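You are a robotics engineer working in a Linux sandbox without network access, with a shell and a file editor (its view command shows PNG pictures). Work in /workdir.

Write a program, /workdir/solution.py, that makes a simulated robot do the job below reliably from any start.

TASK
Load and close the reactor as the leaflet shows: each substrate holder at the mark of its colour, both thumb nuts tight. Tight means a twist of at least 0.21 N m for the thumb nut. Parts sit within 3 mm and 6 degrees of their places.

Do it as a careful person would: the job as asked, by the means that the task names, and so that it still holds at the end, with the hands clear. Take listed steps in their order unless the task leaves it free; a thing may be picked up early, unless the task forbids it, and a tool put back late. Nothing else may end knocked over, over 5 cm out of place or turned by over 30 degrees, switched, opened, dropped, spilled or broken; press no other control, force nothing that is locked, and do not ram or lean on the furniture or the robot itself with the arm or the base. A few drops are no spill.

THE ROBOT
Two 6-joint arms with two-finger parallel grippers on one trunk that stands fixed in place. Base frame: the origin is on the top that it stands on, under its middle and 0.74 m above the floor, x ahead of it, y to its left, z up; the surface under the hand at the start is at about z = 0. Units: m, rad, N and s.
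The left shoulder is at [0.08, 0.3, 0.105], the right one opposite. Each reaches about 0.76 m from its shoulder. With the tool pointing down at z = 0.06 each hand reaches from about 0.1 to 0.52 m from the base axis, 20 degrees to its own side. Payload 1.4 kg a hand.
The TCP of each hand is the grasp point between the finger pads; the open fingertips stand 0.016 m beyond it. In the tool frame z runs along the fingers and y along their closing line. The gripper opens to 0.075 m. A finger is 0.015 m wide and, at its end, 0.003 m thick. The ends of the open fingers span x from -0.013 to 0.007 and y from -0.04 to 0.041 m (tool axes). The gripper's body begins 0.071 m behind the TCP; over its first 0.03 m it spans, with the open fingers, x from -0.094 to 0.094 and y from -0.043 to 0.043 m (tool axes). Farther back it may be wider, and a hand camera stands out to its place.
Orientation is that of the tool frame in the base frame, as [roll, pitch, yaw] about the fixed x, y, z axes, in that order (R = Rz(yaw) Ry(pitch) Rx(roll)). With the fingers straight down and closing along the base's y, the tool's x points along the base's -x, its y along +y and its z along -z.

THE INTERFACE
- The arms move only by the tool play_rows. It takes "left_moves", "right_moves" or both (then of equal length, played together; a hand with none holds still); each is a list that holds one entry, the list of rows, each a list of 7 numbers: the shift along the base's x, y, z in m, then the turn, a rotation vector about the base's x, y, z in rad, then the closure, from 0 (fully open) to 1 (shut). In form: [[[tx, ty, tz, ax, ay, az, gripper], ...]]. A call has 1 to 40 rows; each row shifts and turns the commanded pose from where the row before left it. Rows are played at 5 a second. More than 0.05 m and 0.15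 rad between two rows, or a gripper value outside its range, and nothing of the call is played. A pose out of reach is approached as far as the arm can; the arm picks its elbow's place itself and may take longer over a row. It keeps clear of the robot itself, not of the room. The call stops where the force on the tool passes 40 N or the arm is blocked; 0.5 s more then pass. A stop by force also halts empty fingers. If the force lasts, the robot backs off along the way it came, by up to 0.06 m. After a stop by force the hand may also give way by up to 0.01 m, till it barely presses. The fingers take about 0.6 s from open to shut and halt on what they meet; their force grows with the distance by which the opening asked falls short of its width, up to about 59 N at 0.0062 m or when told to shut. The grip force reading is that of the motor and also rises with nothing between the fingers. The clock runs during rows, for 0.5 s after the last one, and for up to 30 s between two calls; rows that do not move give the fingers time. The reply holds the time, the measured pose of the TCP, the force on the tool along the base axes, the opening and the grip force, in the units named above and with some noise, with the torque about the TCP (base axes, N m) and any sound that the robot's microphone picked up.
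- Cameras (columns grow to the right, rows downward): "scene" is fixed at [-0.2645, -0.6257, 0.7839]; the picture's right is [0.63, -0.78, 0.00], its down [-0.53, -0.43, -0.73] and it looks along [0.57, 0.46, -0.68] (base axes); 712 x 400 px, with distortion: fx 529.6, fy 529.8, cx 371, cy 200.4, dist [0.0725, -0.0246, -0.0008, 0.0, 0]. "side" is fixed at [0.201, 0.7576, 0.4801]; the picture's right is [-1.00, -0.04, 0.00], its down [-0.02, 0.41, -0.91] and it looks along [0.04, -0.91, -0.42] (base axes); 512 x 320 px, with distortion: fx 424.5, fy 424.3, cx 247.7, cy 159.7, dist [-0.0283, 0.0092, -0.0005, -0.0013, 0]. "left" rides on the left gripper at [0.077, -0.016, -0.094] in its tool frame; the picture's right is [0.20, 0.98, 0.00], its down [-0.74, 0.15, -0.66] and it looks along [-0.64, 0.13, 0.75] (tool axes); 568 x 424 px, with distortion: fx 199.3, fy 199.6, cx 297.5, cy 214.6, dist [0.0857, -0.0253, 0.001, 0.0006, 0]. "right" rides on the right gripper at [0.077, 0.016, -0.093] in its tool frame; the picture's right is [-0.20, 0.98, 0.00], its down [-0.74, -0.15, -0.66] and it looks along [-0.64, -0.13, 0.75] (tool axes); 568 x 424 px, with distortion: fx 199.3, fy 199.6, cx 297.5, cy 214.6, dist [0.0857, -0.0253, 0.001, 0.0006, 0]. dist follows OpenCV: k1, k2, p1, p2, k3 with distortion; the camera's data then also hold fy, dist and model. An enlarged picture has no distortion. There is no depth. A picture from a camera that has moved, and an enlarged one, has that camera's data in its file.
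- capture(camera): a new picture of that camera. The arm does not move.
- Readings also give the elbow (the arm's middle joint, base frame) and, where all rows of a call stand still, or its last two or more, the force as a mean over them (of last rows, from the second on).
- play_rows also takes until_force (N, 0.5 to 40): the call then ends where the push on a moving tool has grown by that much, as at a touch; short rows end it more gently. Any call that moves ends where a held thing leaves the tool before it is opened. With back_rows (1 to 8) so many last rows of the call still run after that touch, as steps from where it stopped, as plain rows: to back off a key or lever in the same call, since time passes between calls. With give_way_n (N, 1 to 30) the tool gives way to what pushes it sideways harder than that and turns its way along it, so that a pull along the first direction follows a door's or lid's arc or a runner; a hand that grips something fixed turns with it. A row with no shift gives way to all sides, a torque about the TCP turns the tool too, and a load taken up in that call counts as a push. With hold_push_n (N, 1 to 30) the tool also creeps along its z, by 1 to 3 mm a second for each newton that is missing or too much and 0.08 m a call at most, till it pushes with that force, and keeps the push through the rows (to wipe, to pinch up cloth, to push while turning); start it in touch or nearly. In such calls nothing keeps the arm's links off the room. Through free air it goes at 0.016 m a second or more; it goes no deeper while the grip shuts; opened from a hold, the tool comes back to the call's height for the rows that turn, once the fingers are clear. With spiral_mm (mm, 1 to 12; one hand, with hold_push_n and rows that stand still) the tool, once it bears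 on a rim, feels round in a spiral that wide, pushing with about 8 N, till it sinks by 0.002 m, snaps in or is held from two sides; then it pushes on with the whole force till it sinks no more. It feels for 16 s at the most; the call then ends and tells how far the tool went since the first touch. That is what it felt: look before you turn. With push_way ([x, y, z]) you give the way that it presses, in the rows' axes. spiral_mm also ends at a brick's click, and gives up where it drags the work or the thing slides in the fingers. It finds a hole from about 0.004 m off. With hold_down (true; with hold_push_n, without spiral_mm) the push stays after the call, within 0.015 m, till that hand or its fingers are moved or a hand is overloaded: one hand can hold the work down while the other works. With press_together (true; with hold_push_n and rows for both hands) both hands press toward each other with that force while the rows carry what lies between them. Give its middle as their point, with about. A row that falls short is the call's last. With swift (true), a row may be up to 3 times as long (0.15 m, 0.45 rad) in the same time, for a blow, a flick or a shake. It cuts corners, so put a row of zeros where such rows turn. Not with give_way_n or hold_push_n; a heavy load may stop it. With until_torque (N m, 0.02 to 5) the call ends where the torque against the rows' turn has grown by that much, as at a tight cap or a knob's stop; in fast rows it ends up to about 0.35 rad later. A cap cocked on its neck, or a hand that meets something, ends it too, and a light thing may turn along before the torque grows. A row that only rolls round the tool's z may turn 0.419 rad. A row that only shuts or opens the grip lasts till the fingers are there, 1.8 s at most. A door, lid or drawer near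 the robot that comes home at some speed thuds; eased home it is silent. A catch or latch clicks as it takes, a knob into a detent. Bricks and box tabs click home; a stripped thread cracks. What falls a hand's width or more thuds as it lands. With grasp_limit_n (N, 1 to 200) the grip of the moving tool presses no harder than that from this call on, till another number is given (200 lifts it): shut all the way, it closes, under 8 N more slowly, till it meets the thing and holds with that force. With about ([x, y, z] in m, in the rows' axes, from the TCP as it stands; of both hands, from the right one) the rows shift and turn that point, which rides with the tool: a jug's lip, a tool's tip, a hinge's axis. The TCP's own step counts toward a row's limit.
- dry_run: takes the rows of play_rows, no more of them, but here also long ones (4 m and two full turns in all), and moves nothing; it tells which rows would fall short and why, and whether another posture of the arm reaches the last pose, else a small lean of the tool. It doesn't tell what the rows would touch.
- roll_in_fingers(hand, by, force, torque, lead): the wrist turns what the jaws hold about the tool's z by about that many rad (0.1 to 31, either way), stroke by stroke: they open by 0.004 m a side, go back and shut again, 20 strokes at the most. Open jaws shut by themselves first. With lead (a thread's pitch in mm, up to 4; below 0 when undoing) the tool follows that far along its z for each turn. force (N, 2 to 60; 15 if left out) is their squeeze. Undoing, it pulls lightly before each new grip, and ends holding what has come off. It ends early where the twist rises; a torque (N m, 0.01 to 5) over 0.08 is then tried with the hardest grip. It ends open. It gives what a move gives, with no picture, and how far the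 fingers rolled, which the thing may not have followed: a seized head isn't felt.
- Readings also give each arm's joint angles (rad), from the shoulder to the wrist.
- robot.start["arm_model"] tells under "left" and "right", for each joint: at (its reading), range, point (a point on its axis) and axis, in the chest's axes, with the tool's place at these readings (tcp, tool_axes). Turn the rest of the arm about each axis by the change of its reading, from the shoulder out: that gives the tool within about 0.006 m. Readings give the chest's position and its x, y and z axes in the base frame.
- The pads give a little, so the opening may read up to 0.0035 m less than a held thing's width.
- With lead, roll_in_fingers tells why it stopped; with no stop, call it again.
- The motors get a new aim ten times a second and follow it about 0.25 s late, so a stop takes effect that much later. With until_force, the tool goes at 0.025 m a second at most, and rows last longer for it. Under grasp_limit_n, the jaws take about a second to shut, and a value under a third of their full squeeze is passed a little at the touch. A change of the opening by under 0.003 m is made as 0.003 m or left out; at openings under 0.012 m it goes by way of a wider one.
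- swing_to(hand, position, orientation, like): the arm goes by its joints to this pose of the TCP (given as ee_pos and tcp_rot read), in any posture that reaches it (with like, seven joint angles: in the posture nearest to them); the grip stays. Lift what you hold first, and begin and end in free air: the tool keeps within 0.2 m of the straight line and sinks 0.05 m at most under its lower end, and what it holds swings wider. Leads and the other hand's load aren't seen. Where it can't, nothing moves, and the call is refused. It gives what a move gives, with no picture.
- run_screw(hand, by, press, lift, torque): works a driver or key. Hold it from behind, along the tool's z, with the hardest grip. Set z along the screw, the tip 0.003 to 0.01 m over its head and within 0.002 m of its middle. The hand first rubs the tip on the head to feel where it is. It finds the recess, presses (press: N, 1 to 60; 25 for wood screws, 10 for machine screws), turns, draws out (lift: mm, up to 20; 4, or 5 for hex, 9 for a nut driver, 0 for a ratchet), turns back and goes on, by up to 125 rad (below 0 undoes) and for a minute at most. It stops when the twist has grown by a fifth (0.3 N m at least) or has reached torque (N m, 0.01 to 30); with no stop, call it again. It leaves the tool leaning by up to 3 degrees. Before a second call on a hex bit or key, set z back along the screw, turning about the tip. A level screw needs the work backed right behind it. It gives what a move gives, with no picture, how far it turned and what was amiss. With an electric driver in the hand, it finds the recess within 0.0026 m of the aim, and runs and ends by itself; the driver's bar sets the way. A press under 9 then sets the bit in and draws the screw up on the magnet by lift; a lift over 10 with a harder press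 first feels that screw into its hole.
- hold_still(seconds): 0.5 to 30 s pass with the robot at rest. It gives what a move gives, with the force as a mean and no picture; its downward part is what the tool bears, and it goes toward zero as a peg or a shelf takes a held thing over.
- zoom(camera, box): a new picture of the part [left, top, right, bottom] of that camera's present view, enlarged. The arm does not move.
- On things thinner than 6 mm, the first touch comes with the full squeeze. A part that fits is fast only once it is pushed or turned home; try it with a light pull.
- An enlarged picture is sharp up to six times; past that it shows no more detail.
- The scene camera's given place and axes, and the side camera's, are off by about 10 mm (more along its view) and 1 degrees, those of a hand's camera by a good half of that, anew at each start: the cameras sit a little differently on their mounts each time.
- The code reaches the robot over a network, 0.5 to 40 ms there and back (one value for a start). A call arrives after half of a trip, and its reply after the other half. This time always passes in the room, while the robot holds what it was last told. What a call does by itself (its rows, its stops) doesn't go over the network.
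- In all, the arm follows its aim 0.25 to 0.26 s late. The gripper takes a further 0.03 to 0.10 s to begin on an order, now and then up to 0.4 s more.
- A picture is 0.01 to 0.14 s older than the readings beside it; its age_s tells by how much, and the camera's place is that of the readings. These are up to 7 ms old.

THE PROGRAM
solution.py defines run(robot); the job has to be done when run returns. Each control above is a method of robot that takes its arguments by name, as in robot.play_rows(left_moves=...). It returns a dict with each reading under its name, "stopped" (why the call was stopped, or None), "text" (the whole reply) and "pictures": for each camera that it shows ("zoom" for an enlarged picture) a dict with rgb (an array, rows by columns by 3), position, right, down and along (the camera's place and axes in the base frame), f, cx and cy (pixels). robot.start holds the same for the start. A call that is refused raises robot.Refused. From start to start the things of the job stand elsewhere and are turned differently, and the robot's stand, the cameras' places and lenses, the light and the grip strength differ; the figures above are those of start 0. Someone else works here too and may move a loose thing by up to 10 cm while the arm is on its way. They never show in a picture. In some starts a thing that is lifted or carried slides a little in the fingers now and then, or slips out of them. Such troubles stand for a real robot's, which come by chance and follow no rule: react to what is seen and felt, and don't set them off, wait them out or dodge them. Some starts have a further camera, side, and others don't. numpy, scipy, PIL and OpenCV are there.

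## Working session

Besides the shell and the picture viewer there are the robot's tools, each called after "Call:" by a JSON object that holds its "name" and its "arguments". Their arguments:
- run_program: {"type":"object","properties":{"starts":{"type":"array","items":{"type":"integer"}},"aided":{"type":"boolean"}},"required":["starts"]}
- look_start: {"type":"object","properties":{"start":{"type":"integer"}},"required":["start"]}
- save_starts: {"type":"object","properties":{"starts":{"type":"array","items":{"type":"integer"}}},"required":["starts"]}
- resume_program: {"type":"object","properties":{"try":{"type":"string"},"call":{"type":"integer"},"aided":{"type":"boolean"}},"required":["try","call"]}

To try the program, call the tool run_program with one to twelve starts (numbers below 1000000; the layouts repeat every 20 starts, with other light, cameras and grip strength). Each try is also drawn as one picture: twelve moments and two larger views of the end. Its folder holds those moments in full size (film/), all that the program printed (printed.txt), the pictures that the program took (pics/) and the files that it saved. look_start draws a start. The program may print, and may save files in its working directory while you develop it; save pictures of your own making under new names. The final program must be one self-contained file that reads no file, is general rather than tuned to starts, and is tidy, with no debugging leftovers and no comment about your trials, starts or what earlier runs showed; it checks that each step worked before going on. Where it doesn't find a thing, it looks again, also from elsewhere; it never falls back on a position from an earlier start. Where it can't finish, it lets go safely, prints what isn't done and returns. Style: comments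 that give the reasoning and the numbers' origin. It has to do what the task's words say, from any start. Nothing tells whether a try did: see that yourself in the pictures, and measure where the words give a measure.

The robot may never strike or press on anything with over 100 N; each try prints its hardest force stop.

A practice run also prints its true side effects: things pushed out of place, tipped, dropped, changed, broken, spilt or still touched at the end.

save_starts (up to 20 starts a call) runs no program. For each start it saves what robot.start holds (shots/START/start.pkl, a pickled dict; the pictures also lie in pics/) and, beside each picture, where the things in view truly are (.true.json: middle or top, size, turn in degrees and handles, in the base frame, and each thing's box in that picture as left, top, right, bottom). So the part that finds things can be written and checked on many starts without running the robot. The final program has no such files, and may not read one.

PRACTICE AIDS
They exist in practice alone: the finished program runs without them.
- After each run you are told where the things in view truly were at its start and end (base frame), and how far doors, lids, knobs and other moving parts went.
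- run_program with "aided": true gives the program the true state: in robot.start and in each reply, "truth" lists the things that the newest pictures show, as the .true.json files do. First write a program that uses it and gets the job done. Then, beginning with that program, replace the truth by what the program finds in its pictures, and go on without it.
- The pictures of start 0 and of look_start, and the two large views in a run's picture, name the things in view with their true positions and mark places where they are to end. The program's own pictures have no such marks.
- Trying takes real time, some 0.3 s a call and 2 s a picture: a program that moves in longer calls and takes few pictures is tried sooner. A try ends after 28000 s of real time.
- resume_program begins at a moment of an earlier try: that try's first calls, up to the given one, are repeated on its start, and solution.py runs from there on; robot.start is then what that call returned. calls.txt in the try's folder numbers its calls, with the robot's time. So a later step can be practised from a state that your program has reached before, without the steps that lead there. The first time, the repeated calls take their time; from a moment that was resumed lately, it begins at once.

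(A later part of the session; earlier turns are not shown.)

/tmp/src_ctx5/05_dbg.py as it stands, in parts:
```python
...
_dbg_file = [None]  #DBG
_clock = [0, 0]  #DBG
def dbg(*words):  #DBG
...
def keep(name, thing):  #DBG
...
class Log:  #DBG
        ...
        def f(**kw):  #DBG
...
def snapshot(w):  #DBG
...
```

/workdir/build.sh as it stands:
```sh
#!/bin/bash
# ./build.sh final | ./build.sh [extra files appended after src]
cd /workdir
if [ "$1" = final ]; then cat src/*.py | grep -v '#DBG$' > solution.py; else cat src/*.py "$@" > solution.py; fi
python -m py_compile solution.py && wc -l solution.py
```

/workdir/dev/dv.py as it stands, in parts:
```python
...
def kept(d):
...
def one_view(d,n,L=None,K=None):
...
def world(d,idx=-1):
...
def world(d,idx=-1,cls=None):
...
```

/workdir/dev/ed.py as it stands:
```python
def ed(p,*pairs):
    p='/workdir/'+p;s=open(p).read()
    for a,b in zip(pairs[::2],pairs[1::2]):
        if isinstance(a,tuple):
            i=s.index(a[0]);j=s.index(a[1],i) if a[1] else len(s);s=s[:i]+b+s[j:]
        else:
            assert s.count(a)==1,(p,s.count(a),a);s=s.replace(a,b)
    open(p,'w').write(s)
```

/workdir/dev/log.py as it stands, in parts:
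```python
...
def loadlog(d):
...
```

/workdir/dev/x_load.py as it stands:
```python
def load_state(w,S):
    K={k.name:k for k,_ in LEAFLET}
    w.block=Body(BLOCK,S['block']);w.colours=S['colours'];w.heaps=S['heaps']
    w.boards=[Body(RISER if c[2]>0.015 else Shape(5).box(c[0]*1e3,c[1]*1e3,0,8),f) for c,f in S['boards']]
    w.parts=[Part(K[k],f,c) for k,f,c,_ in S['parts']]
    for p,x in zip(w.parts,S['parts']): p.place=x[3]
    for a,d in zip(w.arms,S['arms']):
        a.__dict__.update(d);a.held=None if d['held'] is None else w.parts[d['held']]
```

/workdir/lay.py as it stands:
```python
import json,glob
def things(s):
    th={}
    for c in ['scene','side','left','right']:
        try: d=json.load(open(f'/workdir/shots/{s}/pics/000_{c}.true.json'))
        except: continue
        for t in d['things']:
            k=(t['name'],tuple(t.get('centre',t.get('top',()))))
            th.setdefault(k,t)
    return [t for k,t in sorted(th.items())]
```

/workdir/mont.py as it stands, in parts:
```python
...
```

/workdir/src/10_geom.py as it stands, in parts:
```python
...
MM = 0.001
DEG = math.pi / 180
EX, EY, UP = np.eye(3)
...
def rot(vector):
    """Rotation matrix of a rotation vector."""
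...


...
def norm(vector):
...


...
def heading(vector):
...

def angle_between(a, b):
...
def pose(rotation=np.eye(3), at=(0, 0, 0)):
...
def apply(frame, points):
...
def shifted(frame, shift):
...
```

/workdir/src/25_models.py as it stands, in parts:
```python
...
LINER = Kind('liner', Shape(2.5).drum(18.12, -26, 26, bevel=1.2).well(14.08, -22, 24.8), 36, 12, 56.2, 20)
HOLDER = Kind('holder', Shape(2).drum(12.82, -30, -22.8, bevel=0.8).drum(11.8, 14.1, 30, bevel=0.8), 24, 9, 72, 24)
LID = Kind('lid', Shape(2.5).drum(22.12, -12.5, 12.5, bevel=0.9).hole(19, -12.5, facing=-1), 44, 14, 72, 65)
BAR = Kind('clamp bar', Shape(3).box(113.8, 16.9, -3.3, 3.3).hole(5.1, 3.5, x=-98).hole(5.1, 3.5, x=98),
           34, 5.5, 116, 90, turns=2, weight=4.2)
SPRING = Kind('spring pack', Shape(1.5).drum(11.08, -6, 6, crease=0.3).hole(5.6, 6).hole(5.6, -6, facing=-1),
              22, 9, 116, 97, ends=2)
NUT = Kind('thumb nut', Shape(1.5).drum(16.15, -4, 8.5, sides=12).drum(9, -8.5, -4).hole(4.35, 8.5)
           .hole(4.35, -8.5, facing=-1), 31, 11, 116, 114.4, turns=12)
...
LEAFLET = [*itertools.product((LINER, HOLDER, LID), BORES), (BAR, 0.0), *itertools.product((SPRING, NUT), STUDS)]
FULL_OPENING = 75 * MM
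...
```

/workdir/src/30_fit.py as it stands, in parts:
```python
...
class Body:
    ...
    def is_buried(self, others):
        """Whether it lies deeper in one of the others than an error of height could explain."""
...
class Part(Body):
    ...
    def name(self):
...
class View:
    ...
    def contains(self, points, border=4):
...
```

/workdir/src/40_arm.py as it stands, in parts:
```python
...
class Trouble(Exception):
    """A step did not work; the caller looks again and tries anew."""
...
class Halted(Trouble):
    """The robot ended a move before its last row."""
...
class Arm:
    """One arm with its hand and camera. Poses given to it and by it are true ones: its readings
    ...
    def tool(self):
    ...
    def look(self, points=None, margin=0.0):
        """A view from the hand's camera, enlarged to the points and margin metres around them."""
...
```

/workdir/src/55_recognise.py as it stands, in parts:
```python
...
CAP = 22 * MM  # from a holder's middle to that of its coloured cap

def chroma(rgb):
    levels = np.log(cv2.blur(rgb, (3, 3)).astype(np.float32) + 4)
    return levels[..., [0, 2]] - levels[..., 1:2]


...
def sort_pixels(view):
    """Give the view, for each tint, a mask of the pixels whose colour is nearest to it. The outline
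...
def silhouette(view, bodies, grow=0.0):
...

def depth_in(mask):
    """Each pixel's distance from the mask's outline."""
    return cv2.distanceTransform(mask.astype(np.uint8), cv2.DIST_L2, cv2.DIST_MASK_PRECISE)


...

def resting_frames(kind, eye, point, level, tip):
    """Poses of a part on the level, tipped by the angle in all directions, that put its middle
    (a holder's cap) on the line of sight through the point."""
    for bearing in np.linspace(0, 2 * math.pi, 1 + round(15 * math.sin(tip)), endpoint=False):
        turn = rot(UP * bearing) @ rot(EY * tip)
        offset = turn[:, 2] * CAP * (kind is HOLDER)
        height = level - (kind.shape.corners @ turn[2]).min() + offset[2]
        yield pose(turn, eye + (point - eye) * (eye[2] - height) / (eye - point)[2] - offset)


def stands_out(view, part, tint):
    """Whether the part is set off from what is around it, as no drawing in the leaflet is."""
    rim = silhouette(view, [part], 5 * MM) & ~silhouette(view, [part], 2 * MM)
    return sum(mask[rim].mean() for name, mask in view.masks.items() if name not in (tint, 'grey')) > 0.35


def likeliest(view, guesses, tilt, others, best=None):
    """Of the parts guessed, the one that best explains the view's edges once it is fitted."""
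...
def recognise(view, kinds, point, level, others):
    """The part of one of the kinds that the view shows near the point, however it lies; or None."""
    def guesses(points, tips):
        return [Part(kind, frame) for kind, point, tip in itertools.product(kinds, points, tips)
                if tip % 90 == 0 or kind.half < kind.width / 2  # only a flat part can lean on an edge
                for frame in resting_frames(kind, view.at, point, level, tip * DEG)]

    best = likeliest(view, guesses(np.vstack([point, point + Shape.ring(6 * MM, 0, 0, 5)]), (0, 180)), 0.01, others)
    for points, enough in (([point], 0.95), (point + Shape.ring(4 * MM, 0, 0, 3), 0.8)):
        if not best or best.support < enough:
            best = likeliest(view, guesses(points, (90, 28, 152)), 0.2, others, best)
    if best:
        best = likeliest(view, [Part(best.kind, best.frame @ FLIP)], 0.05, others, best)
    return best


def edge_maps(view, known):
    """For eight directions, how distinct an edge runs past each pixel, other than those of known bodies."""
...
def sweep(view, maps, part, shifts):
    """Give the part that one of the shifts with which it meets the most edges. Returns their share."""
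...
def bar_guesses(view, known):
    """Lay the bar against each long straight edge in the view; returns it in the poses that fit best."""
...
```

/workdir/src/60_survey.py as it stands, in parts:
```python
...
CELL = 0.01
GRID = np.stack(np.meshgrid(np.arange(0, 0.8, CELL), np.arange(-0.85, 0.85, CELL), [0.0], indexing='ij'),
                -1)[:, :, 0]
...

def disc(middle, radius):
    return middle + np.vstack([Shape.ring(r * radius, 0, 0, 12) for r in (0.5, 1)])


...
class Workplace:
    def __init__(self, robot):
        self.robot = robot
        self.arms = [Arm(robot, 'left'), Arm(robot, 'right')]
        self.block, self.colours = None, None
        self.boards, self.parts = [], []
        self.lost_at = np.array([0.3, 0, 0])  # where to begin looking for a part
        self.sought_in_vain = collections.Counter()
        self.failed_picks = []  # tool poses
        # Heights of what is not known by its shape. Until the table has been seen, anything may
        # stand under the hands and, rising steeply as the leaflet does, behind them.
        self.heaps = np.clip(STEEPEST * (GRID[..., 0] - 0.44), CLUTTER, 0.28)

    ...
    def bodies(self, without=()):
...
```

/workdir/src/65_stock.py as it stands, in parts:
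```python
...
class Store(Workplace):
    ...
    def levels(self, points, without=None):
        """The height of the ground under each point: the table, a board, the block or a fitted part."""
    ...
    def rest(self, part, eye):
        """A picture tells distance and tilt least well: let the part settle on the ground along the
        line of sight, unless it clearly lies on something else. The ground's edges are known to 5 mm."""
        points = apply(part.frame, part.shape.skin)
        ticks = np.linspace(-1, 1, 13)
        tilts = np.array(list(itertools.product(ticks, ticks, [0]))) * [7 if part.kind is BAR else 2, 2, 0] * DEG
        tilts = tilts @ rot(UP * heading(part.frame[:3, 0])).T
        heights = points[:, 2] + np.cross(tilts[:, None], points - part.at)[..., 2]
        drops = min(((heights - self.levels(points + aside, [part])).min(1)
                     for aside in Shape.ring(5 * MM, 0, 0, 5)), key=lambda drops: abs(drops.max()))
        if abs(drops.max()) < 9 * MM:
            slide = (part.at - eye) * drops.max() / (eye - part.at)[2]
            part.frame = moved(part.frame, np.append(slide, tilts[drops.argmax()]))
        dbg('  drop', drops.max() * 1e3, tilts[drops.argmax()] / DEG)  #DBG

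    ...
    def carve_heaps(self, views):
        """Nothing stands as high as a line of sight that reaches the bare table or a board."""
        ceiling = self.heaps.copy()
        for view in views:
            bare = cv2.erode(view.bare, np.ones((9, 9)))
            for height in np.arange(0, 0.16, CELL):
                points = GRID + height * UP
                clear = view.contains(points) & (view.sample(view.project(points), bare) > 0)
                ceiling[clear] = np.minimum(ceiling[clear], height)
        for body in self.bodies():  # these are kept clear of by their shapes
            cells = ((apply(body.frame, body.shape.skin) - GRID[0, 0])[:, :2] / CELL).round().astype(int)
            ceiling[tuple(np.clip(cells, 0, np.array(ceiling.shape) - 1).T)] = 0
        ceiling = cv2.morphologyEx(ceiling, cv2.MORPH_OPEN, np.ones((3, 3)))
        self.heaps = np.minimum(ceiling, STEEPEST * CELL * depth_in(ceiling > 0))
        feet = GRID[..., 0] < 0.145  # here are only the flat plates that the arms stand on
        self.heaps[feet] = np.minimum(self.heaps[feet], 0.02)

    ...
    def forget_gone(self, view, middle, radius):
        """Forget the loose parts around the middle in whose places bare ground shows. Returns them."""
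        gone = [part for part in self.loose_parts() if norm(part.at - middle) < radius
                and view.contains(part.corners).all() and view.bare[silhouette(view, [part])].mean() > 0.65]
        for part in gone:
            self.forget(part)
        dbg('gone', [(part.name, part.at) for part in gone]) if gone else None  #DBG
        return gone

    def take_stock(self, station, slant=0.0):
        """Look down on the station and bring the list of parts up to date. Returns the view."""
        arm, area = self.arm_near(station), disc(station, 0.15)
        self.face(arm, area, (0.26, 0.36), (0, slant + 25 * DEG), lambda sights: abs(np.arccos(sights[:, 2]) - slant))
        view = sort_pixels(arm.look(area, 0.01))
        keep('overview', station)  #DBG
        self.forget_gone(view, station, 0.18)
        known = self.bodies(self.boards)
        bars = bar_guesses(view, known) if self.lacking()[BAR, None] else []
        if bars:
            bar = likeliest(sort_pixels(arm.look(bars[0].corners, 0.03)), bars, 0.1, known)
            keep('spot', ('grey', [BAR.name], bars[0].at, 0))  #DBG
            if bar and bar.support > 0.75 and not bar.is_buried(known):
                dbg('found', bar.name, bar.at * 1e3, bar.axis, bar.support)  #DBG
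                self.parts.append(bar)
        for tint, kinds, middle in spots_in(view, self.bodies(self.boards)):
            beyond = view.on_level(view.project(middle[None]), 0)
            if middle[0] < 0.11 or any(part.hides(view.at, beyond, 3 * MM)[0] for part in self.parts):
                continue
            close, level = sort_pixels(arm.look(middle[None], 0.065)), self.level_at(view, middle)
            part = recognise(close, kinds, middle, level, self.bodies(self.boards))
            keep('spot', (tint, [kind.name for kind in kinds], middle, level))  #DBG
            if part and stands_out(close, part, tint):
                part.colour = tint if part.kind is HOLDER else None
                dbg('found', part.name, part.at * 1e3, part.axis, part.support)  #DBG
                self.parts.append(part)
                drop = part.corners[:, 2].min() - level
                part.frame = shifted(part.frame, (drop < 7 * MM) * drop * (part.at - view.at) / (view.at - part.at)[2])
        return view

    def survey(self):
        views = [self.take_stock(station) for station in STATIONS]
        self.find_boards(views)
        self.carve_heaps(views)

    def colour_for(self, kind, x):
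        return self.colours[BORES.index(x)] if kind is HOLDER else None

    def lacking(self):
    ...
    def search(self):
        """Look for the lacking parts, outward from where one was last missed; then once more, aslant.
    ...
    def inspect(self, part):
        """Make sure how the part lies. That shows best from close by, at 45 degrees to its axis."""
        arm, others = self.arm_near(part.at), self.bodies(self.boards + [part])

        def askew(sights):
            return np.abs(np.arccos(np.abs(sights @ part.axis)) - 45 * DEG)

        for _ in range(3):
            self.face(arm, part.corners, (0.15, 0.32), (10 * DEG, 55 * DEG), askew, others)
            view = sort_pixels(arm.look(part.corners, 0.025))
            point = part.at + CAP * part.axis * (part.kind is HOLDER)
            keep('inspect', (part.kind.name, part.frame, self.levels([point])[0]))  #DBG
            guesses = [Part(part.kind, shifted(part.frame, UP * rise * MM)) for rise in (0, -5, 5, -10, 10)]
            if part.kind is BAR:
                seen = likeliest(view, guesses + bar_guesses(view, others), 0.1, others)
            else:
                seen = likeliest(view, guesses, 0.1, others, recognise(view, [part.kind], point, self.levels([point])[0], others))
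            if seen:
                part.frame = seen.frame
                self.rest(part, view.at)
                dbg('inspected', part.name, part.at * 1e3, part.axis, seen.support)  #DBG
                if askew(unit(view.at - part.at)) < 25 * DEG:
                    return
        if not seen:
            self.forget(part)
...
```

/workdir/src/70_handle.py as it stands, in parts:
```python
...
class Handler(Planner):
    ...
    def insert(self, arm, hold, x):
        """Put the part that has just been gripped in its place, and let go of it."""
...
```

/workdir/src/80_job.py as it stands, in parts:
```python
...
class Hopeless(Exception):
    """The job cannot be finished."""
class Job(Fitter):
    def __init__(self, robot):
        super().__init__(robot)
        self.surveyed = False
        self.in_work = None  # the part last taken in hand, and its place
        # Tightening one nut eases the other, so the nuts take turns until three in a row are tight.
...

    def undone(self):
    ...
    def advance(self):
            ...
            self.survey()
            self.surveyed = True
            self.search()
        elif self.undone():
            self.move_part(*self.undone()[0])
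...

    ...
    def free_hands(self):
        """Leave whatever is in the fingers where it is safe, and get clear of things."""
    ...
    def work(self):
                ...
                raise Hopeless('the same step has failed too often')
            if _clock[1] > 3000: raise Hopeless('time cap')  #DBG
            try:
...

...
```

```bash
cd /workdir && cat dev/x_truth.py; python - <<'EOF'
import sys;sys.path.insert(0,'/workdir/dev')
from dv import *
L=loadlog('runs/030_start67')
for t in L[0][3]['truth'][:7]: print(t)
print([t['name'] for t in L[0][3]['truth']])
EOF
```

```text
NAMES={'white liner':LINER,'liner lid':LID,'clamp bar':BAR,'disc spring pack':SPRING,'thumb nut':NUT}
OBLIQUE=False
def start_aided(robot):
    w=Fitter(robot);seen={}
    def note():
        for t in robot.truth or []:
            if 'centre' in t: seen[(t['name'],tuple(np.round(t['centre'],2)))]=t
    note()
    for a in w.arms: a.follow([np.array([-0.25, -0.35, 1.65, 1.45, math.pi / 2, 0])])
    w.calibrate()
    keep('calib',([a.errors for a in w.arms],[a.mount for a in w.arms],w.block.frame,w.colours))
    for x,y in ((.26,.1),(.44,.1),(.44,.33),(.26,.33),(.26,-.1),(.44,-.1),(.42,-.3),(.26,-.3),(.26,-.5),(.42,-.5)):
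        w.overview(np.array([x,y,0.02]));keep('overview',(x,y));note()
        if not OBLIQUE: continue
        try: w.overview(np.array([x,y,0.02]),slants=(35*DEG,50*DEG));keep('oblique',(x,y));note()
        except Trouble: pass
    T=w.T=list(seen.values());keep('truth',T);tb=[t for t in T if t['name']=='reactor block'][0]
    fr=lambda t:pose(rot(UP*t['yaw']*DEG),t['centre'])
    tf=shifted(fr(tb),-UP*0.058)
    if (tf[:3,0]@w.block.frame[:3,0])<0: tf=tf@pose(rot(UP*math.pi))
    w.G=G=w.block.frame@inverse(tf);keep('gauge',G);dbg('gauge',step_between(np.eye(4),G)*1e3)
    w.heaps=np.clip(1.9*(GRID[...,0]-0.48),0,0.3)*(GRID[...,1]<-0.05)
    for t in T:
        n=t['name']
        if n in NAMES: w.parts.append(Part(NAMES[n],G@fr(t)))
        elif 'holder' in n: w.parts.append(Part(HOLDER,G@fr(t),n.split()[0]))
        elif 'board' in n: w.boards.append(Body(Shape(5).box(t['size'][0]*500,t['size'][1]*500,0,8),G@shifted(fr(t),-UP*t['centre'][2])))
    return w
def snapshot(w):
    keep('state',dict(arms=[{k:getattr(a,k) for k in('errors','mount','command','joints','closure','opening','grip','trim','drift')}|{'held':w.parts.index(a.held) if a.held else None} for a in w.arms],G=w.G,block=w.block.frame,colours=w.colours,heaps=w.heaps,
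        boards=[(b.shape.corners.max(0),b.frame) for b in w.boards],parts=[(p.kind.name,p.frame,p.colour) for p in w.parts]))
def move(w,part,x,insert=True):
    k=part.kind
    ways=[(*w.plan(a,part,[w.seat(k,x)],k.entry-k.seat+4*MM),a) for a in w.arms]
    c,tool,_,a=min(ways,key=lambda v:v[0])
    if tool is None: dbg('NO WAY');return
    try: w.pick(a,part,tool)
    except Trouble as e:
        if str(e)!='moved': raise
        w.overview(part.at*[1,1,0]);T=[t for t in w.robot.truth if 'centre' in t and k.name.split()[-1]==t['name'].split()[-1] and all(norm(t['centre']-o.at)>0.02 for o in w.parts if o is not part)];dbg('MOVED',T)
        part.frame=w.G@pose(rot(UP*T[0]['yaw']*DEG),T[0]['centre']);return move(w,part,x,insert)
    if insert: w.insert(a,x)
    snapshot(w);return a

def restore(robot):
    import base64,zlib
    st,S=pickle.loads(zlib.decompress(base64.b64decode(STATE)))
    for p in st['pictures'].values(): p['rgb']=np.zeros((424,568,3),np.uint8)
    robot.start=st;w=Fitter(robot)
    K={k.name:k for k in (LINER,HOLDER,LID,BAR,SPRING,NUT)}
    w.block=Body(BLOCK,S['block']);w.colours=S['colours'];w.G=S.get('G');w.heaps=S['heaps']
    w.boards=[Body(Shape(5).box(c[0]*1e3,c[1]*1e3,0,8),f) for c,f in S['boards']]
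    w.parts=[Part(K[k],f,c) for k,f,c in S['parts']]
    for a,d in zip(w.arms,S['arms']):
        a.__dict__.update(d);a.held=None if d['held'] is None else w.parts[d['held']]
    return w
def run(robot):
    import traceback
    robot=Log(robot)
    try:
        if robot.start['time']>5: w=restore(robot);w.resumed=True
        else: w=start_aided(robot);snapshot(w)
        main(w)
    except Exception as e:
        dbg(traceback.format_exc());print('EXC',repr(e)[:200])
def scene(w,at,cam='scene',r=0.06):
    p=w.robot.start['pictures'].get(cam)
    if not p: return
    l=(at-p['position'])@np.array([p['right'],p['down'],p['along']]).T;u=p['f']*l[:2]/l[2]+[p['cx'],p['cy']];h=max(p['f']*r/l[2],34)
    try: w.robot.zoom(camera=cam,box=[int(v) for v in (u[0]-h*1.5,u[1]-h,u[0]+h*1.5,u[1]+h)]);dbg('SCENE',cam)
    except w.robot.Refused: pass
def raw(a,name,**kw):
    t0=a.tool;r=getattr(a.robot,name)(**kw);a.take_readings(r)
    dbg('RAW',name,{k:v for k,v in kw.items() if 'moves' not in k},'moved',step_between(t0,a.tool)*1e3,'F',a.force,a.torque,'q',a.joints,'open',a.opening);return r
def tz(w,a,p):
    a.look(p.corners,0.02)
    T=[t for t in w.robot.truth if 'centre' in t and norm((t['centre']-p.at)[:2])<0.012 and p.kind.name.split()[-1] in t['name'].split()[-1]];dbg('TRUTH',p.name,T,'believed',p.at*1e3)
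    if T: p.frame=shifted(p.frame,UP*(T[0]['centre'][2]-p.at[2]))
    return p.at[2]-p.kind.half
{'name': 'reactor block', 'centre': [0.324, 0.018, 0.058], 'size': [0.24, 0.1, 0.116], 'yaw': -168.0, 'tilt': 0, 'foot_top_z': [0.0, 0.116]}
{'name': 'white liner', 'centre': [0.435, 0.353, 0.034], 'size': [0.036, 0.036, 0.052], 'yaw': 141.0, 'tilt': 0, 'foot_top_z': [0.008, 0.06]}
{'name': 'blue substrate holder', 'centre': [0.281, 0.298, 0.038], 'size': [0.026, 0.026, 0.06], 'yaw': 84.0, 'tilt': 0, 'foot_top_z': [0.008, 0.068]}
{'name': 'liner lid', 'centre': [0.355, 0.343, 0.021], 'size': [0.044, 0.044, 0.025], 'yaw': -90.0, 'tilt': 0, 'foot_top_z': [0.008, 0.033]}
{'name': 'white liner', 'centre': [0.461, 0.272, 0.034], 'size': [0.036, 0.036, 0.052], 'yaw': -143.0, 'tilt': 0, 'foot_top_z': [0.008, 0.06]}
{'name': 'orange substrate holder', 'centre': [0.257, 0.244, 0.038], 'size': [0.026, 0.026, 0.06], 'yaw': -151.0, 'tilt': 0, 'foot_top_z': [0.008, 0.068]}
{'name': 'liner lid', 'centre': [0.38, 0.272, 0.021], 'size': [0.044, 0.044, 0.025], 'yaw': -24.0, 'tilt': 0, 'foot_top_z': [0.008, 0.033]}
['reactor block', 'white liner', 'blue substrate holder', 'liner lid', 'white liner', 'orange substrate holder', 'liner lid', 'white liner', 'green substrate holder', 'liner lid', 'clamp bar', 'disc spring pack', 'disc spring pack', 'thumb nut', 'thumb nut', 'liner board']
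```

```bash
cd /workdir && cat > /tmp/e.py <<'EOF'
import sys;sys.path.insert(0,'/workdir/dev')
from ed import ed
ed('src/60_survey.py',
"""def disc(middle, radius):""",'''def cells(points):
    """The grid's indices for the points."""
    indices = ((points - GRID[0, 0])[:, :2] / CELL).round().astype(int)
    return tuple(np.clip(indices, 0, np.array(GRID.shape[:2]) - 1).T)


def square(half, count):
    """A level grid of count by count points around the origin."""
    ticks = np.linspace(-half, half, count)
    return np.array(list(itertools.product(ticks, ticks, [0])))


def disc(middle, radius):''')
ed('src/65_stock.py',
"""        ticks = np.linspace(-1, 1, 13)
        tilts = np.array(list(itertools.product(ticks, ticks, [0]))) * [7 if part.kind is BAR else 2, 2, 0] * DEG
        tilts = tilts @ rot(UP * heading(part.frame[:3, 0])).T
""","""        tilts = (square(DEG, 13) * [7 if part.kind is BAR else 2, 2, 0]) @ rot(UP * heading(part.frame[:3, 0])).T
""",
"""            cells = ((apply(body.frame, body.shape.skin) - GRID[0, 0])[:, :2] / CELL).round().astype(int)
            ceiling[tuple(np.clip(cells, 0, np.array(ceiling.shape) - 1).T)] = 0
""","""            ceiling[cells(apply(body.frame, body.shape.skin))] = 0
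""",
"""    def take_stock(self, station, slant=0.0):""",'''    def comb(self, view, station, kind):
        """Lay a part of the kind on the ground all round the station, in every way; returns it in the
        poses that fit best. That finds one whose tint does not set it off, as on the block."""
        maps, guesses = edge_maps(view, self.bodies(self.boards)), []
        for middle in station * [1, 1, 0] + square(0.12, 5):
            shifts = square(0.029, 30)
            shifts[:, 2] = self.levels(middle + shifts)
            shifts = shifts[self.heaps[cells(middle + shifts)] < 0.04]  # not among the leaflet's drawings
            if len(shifts):
                parts = resting_parts(kind, middle + UP, middle, 0, UPRIGHT + TIPPED)
                guesses.append(max(((sweep(view, maps, part, shifts), part) for part in parts), key=lambda guess: guess[0]))
        guesses.sort(key=lambda guess: -guess[0])
        dbg('comb', kind.name, np.array([share for share, _ in guesses[:6]]))  #DBG
        view.guesses = guesses  #DBG
        return [part for share, part in guesses[:3] if share > 0.4]

    def take_stock(self, station, slant=0.0):''')
ed('src/55_recognise.py',
("def resting_frames(","def stands_out("),'''def resting_parts(kind, eye, point, level, tips):
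    """Parts on the level, tipped by the angles (degrees) in all directions, with their middle
    (a holder's cap) on the line of sight through the point."""
    for tip in tips:
        if tip % 90 == 0 or kind.half < kind.width / 2:  # only a flat part can lean on an edge
            for bearing in np.linspace(0, 2 * math.pi, 1 + round(15 * math.sin(tip * DEG)), endpoint=False):
                turn = rot(UP * bearing) @ rot(EY * tip * DEG)
                offset = turn[:, 2] * CAP * (kind is HOLDER)
                height = level - (kind.shape.corners @ turn[2]).min() + offset[2]
                yield Part(kind, pose(turn, eye + (point - eye) * (eye[2] - height) / (eye - point)[2] - offset))


''',
("""        return [Part(kind, frame) for kind, point, tip in""","""    best = likeliest(view, guesses(np.vstack"""),
"""        return [part for kind, point in itertools.product(kinds, points)
                for part in resting_parts(kind, view.at, point, level, tips)]

""",
"(0, 180)), 0.01","UPRIGHT), 0.01","guesses(points, (90, 28, 152))","guesses(points, TIPPED)",
"""

def chroma(rgb):""","""UPRIGHT, TIPPED = (0, 180), (90, 28, 152)  # the angles at which parts come to rest


def chroma(rgb):""")
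EOF
python /tmp/e.py && sed -n 12,18p src/55_recognise.py && ./build.sh && grep -n "def world" -A22 dev/dv.py && grep -n "def one_view" -A10 dev/dv.py && grep -n "^def draw" -A12 dev/dv.py
```

```text
CAP = 22 * MM  # from a holder's middle to that of its coloured cap
UPRIGHT, TIPPED = (0, 180), (90, 28, 152)  # the angles at which parts come to rest


def chroma(rgb):
    levels = np.log(cv2.blur(rgb, (3, 3)).astype(np.float32) + 4)
    return levels[..., [0, 2]] - levels[..., 1:2]
2381 solution.py
114:def world(d,idx=-1):
115-    S=[x for name,n,x in kept(d) if name=='state'][idx];rb=Fake();rb.start=loadlog(d)[0][3];w=Handler(rb)
116-    w.block=Body(BLOCK,S['block']);w.colours=S['colours'];w.G=S.get('G');w.heaps=S['heaps']
117-    w.boards=[Body(Shape(5).box(c[0]*1e3,c[1]*1e3,0,8),f) for c,f in S['boards']];w.parts=[Part(KK[k],f,c) for k,f,c in S['parts']]
118-    for a,x in zip(w.arms,S['arms']): a.__dict__.update(x);a.held=None if x['held'] is None else w.parts[x['held']]
119-    return w
120-NAMES={'white liner':LINER,'liner lid':LID,'clamp bar':BAR,'disc spring pack':SPRING,'thumb nut':NUT}
121-def truth_of(d):
122-    K=kept(d);T=[x for n,_,x in K if n=='truth'][0];G=[x for n,_,x in K if n=='gauge'][0];s=int(d.split('start')[-1])
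123-    return [dict(t,at=apply(G,t['centre']),kind=NAMES.get(t['name'],HOLDER if 'holder' in t['name'] else None)) for t in T]
124-D21=[f'/workdir/runs/021_start{s}' for s in (1,2,4,6,7,10,12,13,16,17)]+[f'/workdir/runs/022_start{s}' for s in (9,14)]
125-@functools.lru_cache
126-def start_of(d): return pickle.load(open(f"/workdir/shots/{int(d.split('start')[-1])%20}/start.pkl",'rb'))
127-def truth2(d,block):
128-    T=things(int(d.split('start')[-1])%20);tb=[t for t in T if t['name']=='reactor block'][0];tf=pose(rot(UP*tb['yaw']*DEG),np.array(tb['centre'])*[1,1,0])
129-    if (tf[:3,0]@block[:3,0])<0: tf=tf@pose(rot(UP*math.pi))
130-    G=block@inverse(tf)
131-    return [dict(t,at=apply(G,t['centre']),kind=NAMES.get(t['name'],HOLDER if 'holder' in t['name'] else None)) for t in T if t['name'] in NAMES or 'holder' in t['name']]
132-def compare(P,T,tol=6):
133-    P=list(P);o=[];E=[];S=[];Z=[]
134-    for t in T:
135-        p=min(P,key=lambda p:norm(p.at-t['at'])) if P else None
136-        if not p or norm(p.at-t['at'])>0.015 or p.kind is not t['kind']: o.append(('MISS',t['name'],t['at'].round(2).tolist(),t['tilt']));continue
--
143:def world(d,idx=-1,cls=None):
144-    S=[x for name,n,x in kept(d) if name=='state'][idx];rb=Fake();rb.start=loadlog(d)[0][3]
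145-    for p in rb.start['pictures'].values(): p['rgb']=np.tile(np.uint8([140,160,148]),(424,568,1))
146-    w=(cls or Planner)(rb);load_state(w,S);return w
147-exec(open('/workdir/dev/x_load.py').read())
148-
149-def table_chroma(rgb):
150-    colours, table = chroma(rgb), np.array([-0.14, -0.08])
151-    for reach in (0.11, 0.08, 0.05, 0.05):
152-        table = np.median(colours[np.linalg.norm(colours - table, axis=-1) < reach], axis=0)
153-    return table
100:def one_view(d,n,L=None,K=None):
101-    L=L or loadlog(d)
102-    for name,m,x in K or kept(d):
103-        if name=='view' and m==n:
104-            v=View(withrgb(L[n][3]['pictures']['zoom']),x[1]);v.hand=Body(hand_shape(max(x[3],0)),x[2]);v.name=x[0];v.table=x[4] if len(x)>4 else table_chroma(start_of(d)['pictures'][x[0]]['rgb']);return v
105-def overviews(d):
106-    L=loadlog(d);K=kept(d);return [one_view(d,n,L,K) for name,n,x in K if name=='overview']
107-KK={k.name:k for k in (LINER,HOLDER,LID,BAR,SPRING,NUT)}
108-def sights(d,ns,raw=True):
109-    L=loadlog(d);K=kept(d);S=[(n,x) for name,n,x in K if name=='sight'];ims=[]
110-    for m in ns:
10:def draw(view,bodies,others=(),up=1):
11-    im=cv2.resize(view.rgb,None,fx=up,fy=up,interpolation=cv2.INTER_CUBIC)
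12-    for b in bodies:
13-        P,_,w=b.edges_in(view,list(bodies)+list(others))
14-        for u,ww in zip(view.project(apply(b.frame,P)),w):
15-            u=(u+.5)*up-.5
16-            cv2.circle(im,(int(round(u[0]*16)),int(round(u[1]*16))),12,(255,0,0) if ww==1 else (255,255,0),-1,cv2.LINE_AA,4)
17-    return im
18-def show(ims,cols=3,scale=1): mont(ims,'/workdir/pics/m.png',cols,scale)
19-def zooms(d):
20-    L=loadlog(d);last=L[0][3];out=[]
21-    for n,name,kw,r,t in L:
22-        if 'left_ee_pos' in r: last=r
```

```bash
cd /workdir; cat > dev/l1.py <<'EOF'
"""comb on recorded overviews, with one known part taken off the list: l1.py run:from:to ..."""
import sys;sys.path.insert(0,'/workdir/dev')
from dv import *
import multiprocessing
def one(a):
    d,lo,hi=a.split(':');d='runs/'+d;L=loadlog(d);K=kept(d);S=[n for name,n,x in K if name=='state'];o=[];rg=np.random.default_rng(1)
    for n,st in [(n,x) for name,n,x in K if name=='overview' and int(lo)<=n<=int(hi)]:
        w=world(d,max(1,max(i for i,m in enumerate(S) if m<=n)));v=sort_pixels(one_view(d,n,L,K));t0=time.time()
        P=[p for p in w.parts if np.abs(p.at-st)[:2].max()<.14 and v.contains(p.corners).all() and (p.place is None or p.kind in(LID,SPRING,NUT)) and p.kind is not BAR]
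        P=[p for p in P if p.place is not None] or P
        p=P[rg.integers(len(P))] if P else None;k=p.kind if p else (LINER,HOLDER,LID,SPRING,NUT)[rg.integers(5)]
        if p:
            w.parts.remove(p)
            if p.place is not None: w.parts=[q for q in w.parts if not(q.kind is HOLDER and q.place==p.place)]
        G=w.comb(v,st,k)
        o.append(f"{n} {k.name[-3:]}{'' if not p else '^' if p.place is not None else '_'} "+' '.join(f"{s:.2f}{'*' if p and norm((g.at-p.at)[:2])<.01 else '+' if p and norm((g.at-p.at)[:2])<.05 else ''}" for s,g in v.guesses[:3]))
    return f'{a} {time.time()-t0:.1f}s '+' | '.join(o)
if __name__=='__main__': print('\n'.join(multiprocessing.Pool(2).map(one,sys.argv[1:],1)))
EOF
time timeout 550 python dev/l1.py 030_start62:530:730 030_start68:0:140 030_start73:0:140 030_start75:0:140
```

```text
030_start62:530:730 9.4s 538 lid^ 0.60* 0.34 0.33+ | 553 lid^ 0.70* 0.28 0.28 | 595 lid^ 0.57* 0.39 0.37 | 611 lid^ 0.64* 0.50 0.49 | 630 ner 0.39 0.38 0.38 | 649 nut_ 0.92* 0.39 0.36 | 651 ack_ 0.78* 0.41 0.39 | 657 nut 0.49 0.47 0.45 | 660 der 0.23 0.21 0.21 | 666 nut_ 0.72* 0.68* 0.47+ | 668 nut_ 0.83* 0.44 0.44 | 679 der 0.34 0.32 0.27 | 692 nut 0.35 0.33 0.32 | 699 lid^ 0.65* 0.32+ 0.31+ | 710 lid^ 0.49* 0.38 0.29+ | 714 ack_ 0.72* 0.36 0.36 | 718 nut 0.43 0.43 0.40
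030_start68:0:140 5.1s 67 lid_ 0.64* 0.63* 0.37 | 77 ner_ 0.70* 0.32 0.31 | 83 ner_ 0.39 0.39* 0.39 | 88 lid_ 0.76* 0.60* 0.35 | 95 ner 0.31 0.26 0.24 | 104 ner 0.25 0.25 0.23 | 118 nut 0.46 0.44 0.43 | 126 nut_ 0.90* 0.45 0.43 | 129 ack_ 0.77* 0.42 0.42 | 133 ack_ 0.76* 0.57 0.56 | 137 der 0.39 0.36 0.33 | 140 der 0.42 0.32 0.28
030_start73:0:140 6.0s 65 lid_ 0.84* 0.40 0.39 | 74 ner_ 0.83* 0.37+ 0.26 | 76 der_ 0.50* 0.35 0.35 | 79 lid_ 0.79* 0.62 0.56* | 84 ner 0.37 0.25 0.24 | 90 ner 0.28 0.27 0.27 | 95 nut_ 0.86* 0.68 0.65 | 108 nut_ 0.76* 0.51 0.45 | 113 ack_ 0.75* 0.40 0.38+ | 124 nut_ 0.83* 0.56 0.51 | 126 nut 0.46 0.45 0.42 | 129 ack_ 0.37* 0.37 0.37
030_start75:0:140 5.1s 74 der_ 0.82* 0.32 0.25 | 83 ner_ 0.94* 0.62* 0.48* | 85 lid_ 0.80* 0.40 0.37 | 90 lid_ 0.81* 0.31 0.30 | 96 ner 0.35 0.28 0.25 | 104 ner 0.28 0.25 0.24 | 115 nut_ 0.86* 0.56 0.49 | 122 nut_ 0.60* 0.60* 0.48 | 125 ack_ 0.83* 0.42 0.41+ | 129 ack_ 0.70* 0.60 0.54 | 131 der 0.35 0.31 0.30 | 133 der 0.46 0.42 0.29
real	3m7.033s
user	5m15.461s
sys	0m2.271s
```

```bash
cd /workdir && cat > /tmp/e.py <<'EOF'
import sys;sys.path.insert(0,'/workdir/dev')
from ed import ed
ed('src/65_stock.py',
"""        return [part for share, part in guesses[:3] if share > 0.4]
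""",'''        return [part for share, part in guesses[:3] if share > max(0.35, 0.8 * guesses[0][0])]

    def make_out(self, view, part, others):
        """The part as the view shows it, at or near where it is thought to be; or None."""
        guesses = [Part(part.kind, shifted(part.frame, UP * rise * MM)) for rise in (0, -5, 5, -10, 10)]
        if part.kind is BAR:
            return likeliest(view, guesses + bar_guesses(view, others), 0.1, others)
        point = part.at + CAP * part.axis * (part.kind is HOLDER)
        afresh = recognise(view, [part.kind], point, self.levels([point])[0], others)
        return likeliest(view, guesses, 0.1, others, afresh)

    def confirm(self, arm, guesses, colour=None):
        """Put the first of the guessed parts on the list that an enlarged picture bears out."""
        known = self.bodies(self.boards)
        for guess in guesses:
            view = sort_pixels(arm.look(guess.corners, 0.03))
            part = self.make_out(view, guess, known)
            keep('confirm', (guess.kind.name, guess.frame, part and part.frame))  #DBG
            dbg('confirm', guess.name, guess.at * 1e3, part and (part.support, part.is_buried(known), is_bare(view, part)))  #DBG
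            if part and part.support > 0.77 and not part.is_buried(known) and not is_bare(view, part):
                part.colour = colour
                dbg('found', part.name, part.at * 1e3, part.axis, part.support)  #DBG
                return self.parts.append(part)
''',
("""        known = self.bodies(self.boards)
        bars = bar""","""        for tint, kinds, middle in spots_in"""),
"""        if self.lacking()[BAR, None]:
            self.confirm(arm, bar_guesses(view, self.bodies(self.boards))[:2])
""",
"""(view.at - part.at)[2])
        return view
""","""(view.at - part.at)[2])
        for kind, colour in self.lacking() - self.sought_in_vain:
            if self.surveyed and kind is not BAR:
                self.confirm(arm, self.comb(view, station, kind), colour)
        return view
""",
"""        self.carve_heaps(views)

""","""        self.carve_heaps(views)
        self.surveyed = True
        self.search()

""",
"""view.contains(part.corners).all() and view.bare[silhouette(view, [part])].mean() > 0.65]""","""view.contains(part.corners).all() and is_bare(view, part)]""",
("""            point = part.at + CAP * part.axis * (part.kind is HOLDER)
            keep('inspect'""","""            if seen:
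"""),"""            keep('inspect', (part.kind.name, part.frame, self.levels([part.at])[0]))  #DBG
            seen = self.make_out(view, part, others)
""")
ed('src/55_recognise.py','''def depth_in(mask):''','''def is_bare(view, part):
    """Whether the view shows bare ground in the part's place."""
    return view.bare[silhouette(view, [part])].mean() > 0.65


def depth_in(mask):''')
ed('src/60_survey.py',"""        self.boards, self.parts = [], []
""","""        self.boards, self.parts, self.surveyed = [], [], False
""")
ed('src/80_job.py',"""        self.surveyed = False
""","","""            self.surveyed = True
            self.search()
""","")
EOF
python /tmp/e.py && cat > dev/x_drop.py <<'EOF'


# ---- practice only: let go of the part on the way, to exercise the recovery ----
P_DROP={LINER:.15,HOLDER:.2,LID:.25,BAR:.55,SPRING:.35,NUT:.35}
_follow,_play,_armed,_dice,_count=Arm.follow,Arm.play,[False],[None],collections.Counter()
def follow(self,waypoints):
    _armed[0]=bool(self.held) and _dice[0].random()<P_DROP[self.held.kind] and _count[self.held.kind]<2
    try: _follow(self,waypoints)
    finally: _armed[0]=False
def play(self,commands,in_touch=False,**o):
    if not _armed[0] or len(commands)<5: return _play(self,commands,in_touch,**o)
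    _armed[0]=False;_count[self.held.kind]+=1;n=len(commands);cut=int(np.clip(n*_dice[0].random()**.7,1,n-2))
    _play(self,commands[:cut],True);dbg('DROP',self.held.name,cut,n,(self.tool@self.grip)[:3,3]*1e3)
    self.closure=1-(self.opening+.009)/FULL_OPENING
    with contextlib.suppress(Halted): _play(self,[commands[cut]]*3,True)
    self.closure=1.;_play(self,[self.command]*3,True);self.command=self.joints
    raise Halted('DROPPED')
Arm.follow,Arm.play=follow,play
_run,_stock=run,Job.take_stock
def take_stock(self,*a):
    if self.surveyed and _clock[1]-self.t0>650: raise Hopeless('stage cap')
    return _stock(self,*a)
Job.take_stock=take_stock
_adv,_work=Job.advance,Job.work
def advance(self):
    if self.surveyed and _clock[1]-self.t0>650: raise Hopeless('stage cap')
    n=len(self.undone()),self.surveyed,self.turns_at_nuts,sum(_count.values())
    try: _adv(self)
    finally:
        if n!=(len(self.undone()),self.surveyed,self.turns_at_nuts,sum(_count.values())): self.t0=_clock[1]
def work(self):
    self.t0=0
    while True:
        try: return _work(self)
        except Hopeless as e:
            if 'time cap' in str(e) or not self.undone(): raise
            k,x=self.undone()[0];dbg('SKIP',k.name,e);print('SKIP',k.name,e);self.t0=_clock[1];snapshot(self)
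            if k is BAR or k is SPRING or k is NUT: raise
            for s in [s for s in self.undone() if s[1]==x and s[0] is not BAR]: LEAFLET.remove(s)
            with contextlib.suppress(Trouble): self.free_hands()
            self.in_work=None
Job.advance,Job.work=advance,work
def run(robot):
    _dice[0]=np.random.default_rng(int(robot.start['pictures']['scene']['rgb'].sum()))
    import builtins
    global print
    def print(*a):
        if not a[0].startswith('Looking') or 'file' in a: builtins.print(*a)
    print=lambda *a,**k: builtins.print(*a,**k) if k or not a[0].startswith('Looking') else None
    _run(robot)
EOF
sed -i 's/_clock\[1\] > 3000/_clock[1] > 3300/' src/80_job.py
cat > dev/l2.py <<'EOF'
"""take_stock offline on a recorded overview; zooms are crops of it: l2.py run:call"""
import sys;sys.path.insert(0,'/workdir/dev')
import dv;from dv import *
d,n=sys.argv[1].split(':');d='runs/'+d;n=int(n);L=loadlog(d);K=kept(d);S=[m for name,m,x in K if name=='state']
w=world(d,max(1,max(i for i,m in enumerate(S) if m<=n)),cls=Job);st=[x for name,m,x in K if name=='overview' and m==n][0];w.surveyed=True
dv._dbg_file[0]=sys.stdout;dv.keep=lambda *a:None
w.face=lambda *a:None
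for a in w.arms: a.look=lambda *x:one_view(d,n,L,K)
lid=[p for p in w.parts if p.kind is LID][0];print(lid.at)
w.parts=[p for p in w.parts if p.kind is not BAR and not(p.place==lid.place and p.kind is not LINER)]
w.take_stock(st)
for p in w.parts[-2:]: w.inspect(p)
EOF
./build.sh && time python dev/l2.py 030_start62:611
```

```text
2399 solution.py
[ 0.28 -0.03  0.08]
[0 0s] bar lines 19 [0.87 0.86 0.83 0.71 0.68 0.64]
[0 0s] bar lines 19 [0.87 0.86 0.83 0.71 0.68 0.64]
[0 0s] confirm clamp bar [319.26  66.22   4.  ] (0.9771689497716894, False, np.False_)
[0 0s] found clamp bar [318.62  65.45   1.64] [-0.02  0.07  1.  ] 0.9772
[0 0s] comb holder [0.3  0.3  0.29 0.29 0.28 0.26]
[0 0s] comb lid [0.55 0.49 0.45 0.42 0.4  0.4 ]
[0 0s] confirm lid [279.91 -22.58  84.5 ] (0.7616284207184555, False, np.False_)
[0 0s] confirm lid [265.91 127.42  29.69] None
[0 0s] confirm lid [323.91   1.42 110.81] (0.7543941293202394, False, np.False_)Traceback (most recent call last):
  File "/workdir/dev/l2.py", line 12, in <module>
    for p in w.parts[-2:]: w.inspect(p)
                           ~~~~~~~~~^^^
  File "/workdir/src/65_stock.py", line 198, in inspect
    raise Trouble(f'the {part.name} is not where it was')
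dv.Trouble: the spring pack is not where it was

real	0m18.437s
user	0m18.291s
sys	0m0.342s
```

```bash
cd /workdir && cat > /tmp/e.py <<'EOF'
import sys;sys.path.insert(0,'/workdir/dev')
from ed import ed
ed('src/65_stock.py',
"""            if part and part.support > 0.77 and not part.is_buried(known) and not is_bare(view, part):
                part.colour = colour
                dbg('found', part.name, part.at * 1e3, part.axis, part.support)  #DBG
                return self.parts.append(part)
""","""            if not part or part.support < 0.75 or part.is_buried(known) or is_bare(view, part):
                continue
            if all(angle_between(part.at - view.at, twin.at - view.at) > 3 * DEG
                   for twin in self.parts if twin.kind is part.kind):
                part.colour = colour
                dbg('found', part.name, part.at * 1e3, part.axis, part.support)  #DBG
                self.parts.append(part)
                return
""")
EOF
python /tmp/e.py && sed -i 's/^for p in w.parts\[-2:\]/for p in w.loose_parts(BAR)/' dev/l2.py && ./build.sh && python dev/l2.py 030_start62:553 2>&1 | tail; ./build.sh dev/x_drop.py
```

```text
2403 solution.py
[0 0s] bar lines 16 [0.72 0.66 0.6  0.6  0.6  0.59]
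[0 0s] confirm clamp bar [320.94  69.78   4.  ] (0.8759373773802195, False, np.False_)
[0 0s] found clamp bar [322.04  69.24   6.09] [-0.01  0.04  1.  ] 0.8759
[0 0s] comb holder [0.28 0.26 0.24 0.23 0.22 0.2 ]
[0 0s] comb lid [0.55 0.29 0.28 0.28 0.27 0.26]
[0 0s] confirm lid [281.33 -27.66  84.5 ] (0.8855507868383404, False, np.False_)
[0 0s] found lid [282.74 -25.2   76.73] [-0. -0.  1.] 0.8856
[0 0s] bar lines 16 [0.72 0.72 0.64 0.62 0.6  0.6 ]
[0 0s]   drop 2.937 [2.3  0.39 0.  ]
[0 0s] inspected clamp bar [322.7   70.33   3.63] [-0.  0.  1.] 0.8757
2453 solution.py
```

```bash
cd /workdir && cat >> dev/x_drop.py <<'EOF'
def guarded(f):
    def g(self):
        try: return f(self)
        except (Trouble,Hopeless,self.robot.Refused): raise
        except Exception as e:
            dbg('EXC',__import__('traceback').format_exc());raise Trouble(repr(e))
    return g
Job.advance,Job.recover=guarded(Job.advance),guarded(Job.recover)
EOF
./build.sh dev/x_drop.py && cat > /tmp/sm.py <<'EOF'
import sys;sys.argv=['x','runs/028_start31'];sys.path.insert(0,'/workdir/dev')
import dv
exec(open('/workdir/dev/x_drop.py').read(),dv.__dict__)
dv._dice[0]=dv.np.random.default_rng(3);dv.P_DROP[dv.LINER]=1
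import smoke
try: smoke.w.work()
except BaseException as e: print(repr(e))
EOF
timeout 45 python /tmp/sm.py; grep -E "DROP|TROUBLE|EXC|SKIP" /tmp/smoke.txt | head
```

```text
2461 solution.py
[0 0s] DROP liner 6 17 [354.24  10.19 142.16]
[0 0s] TROUBLE DROPPED work>g>advance>advance>move_part>insert>bring>go_to_first>follow>follow>play
[0 0s] DROP liner 6 9 [337.07  19.35  83.31]
[0 0s] TROUBLE DROPPED work>g>recover>free_hands>put_aside>set_down>go_to_first>follow>follow>play
[0 0s] DROP orange holder 20 40 [234.34 -20.85 118.36]
[0 0s] TROUBLE DROPPED work>g>advance>advance>move_part>insert>bring>go_to_first>follow>follow>play
```

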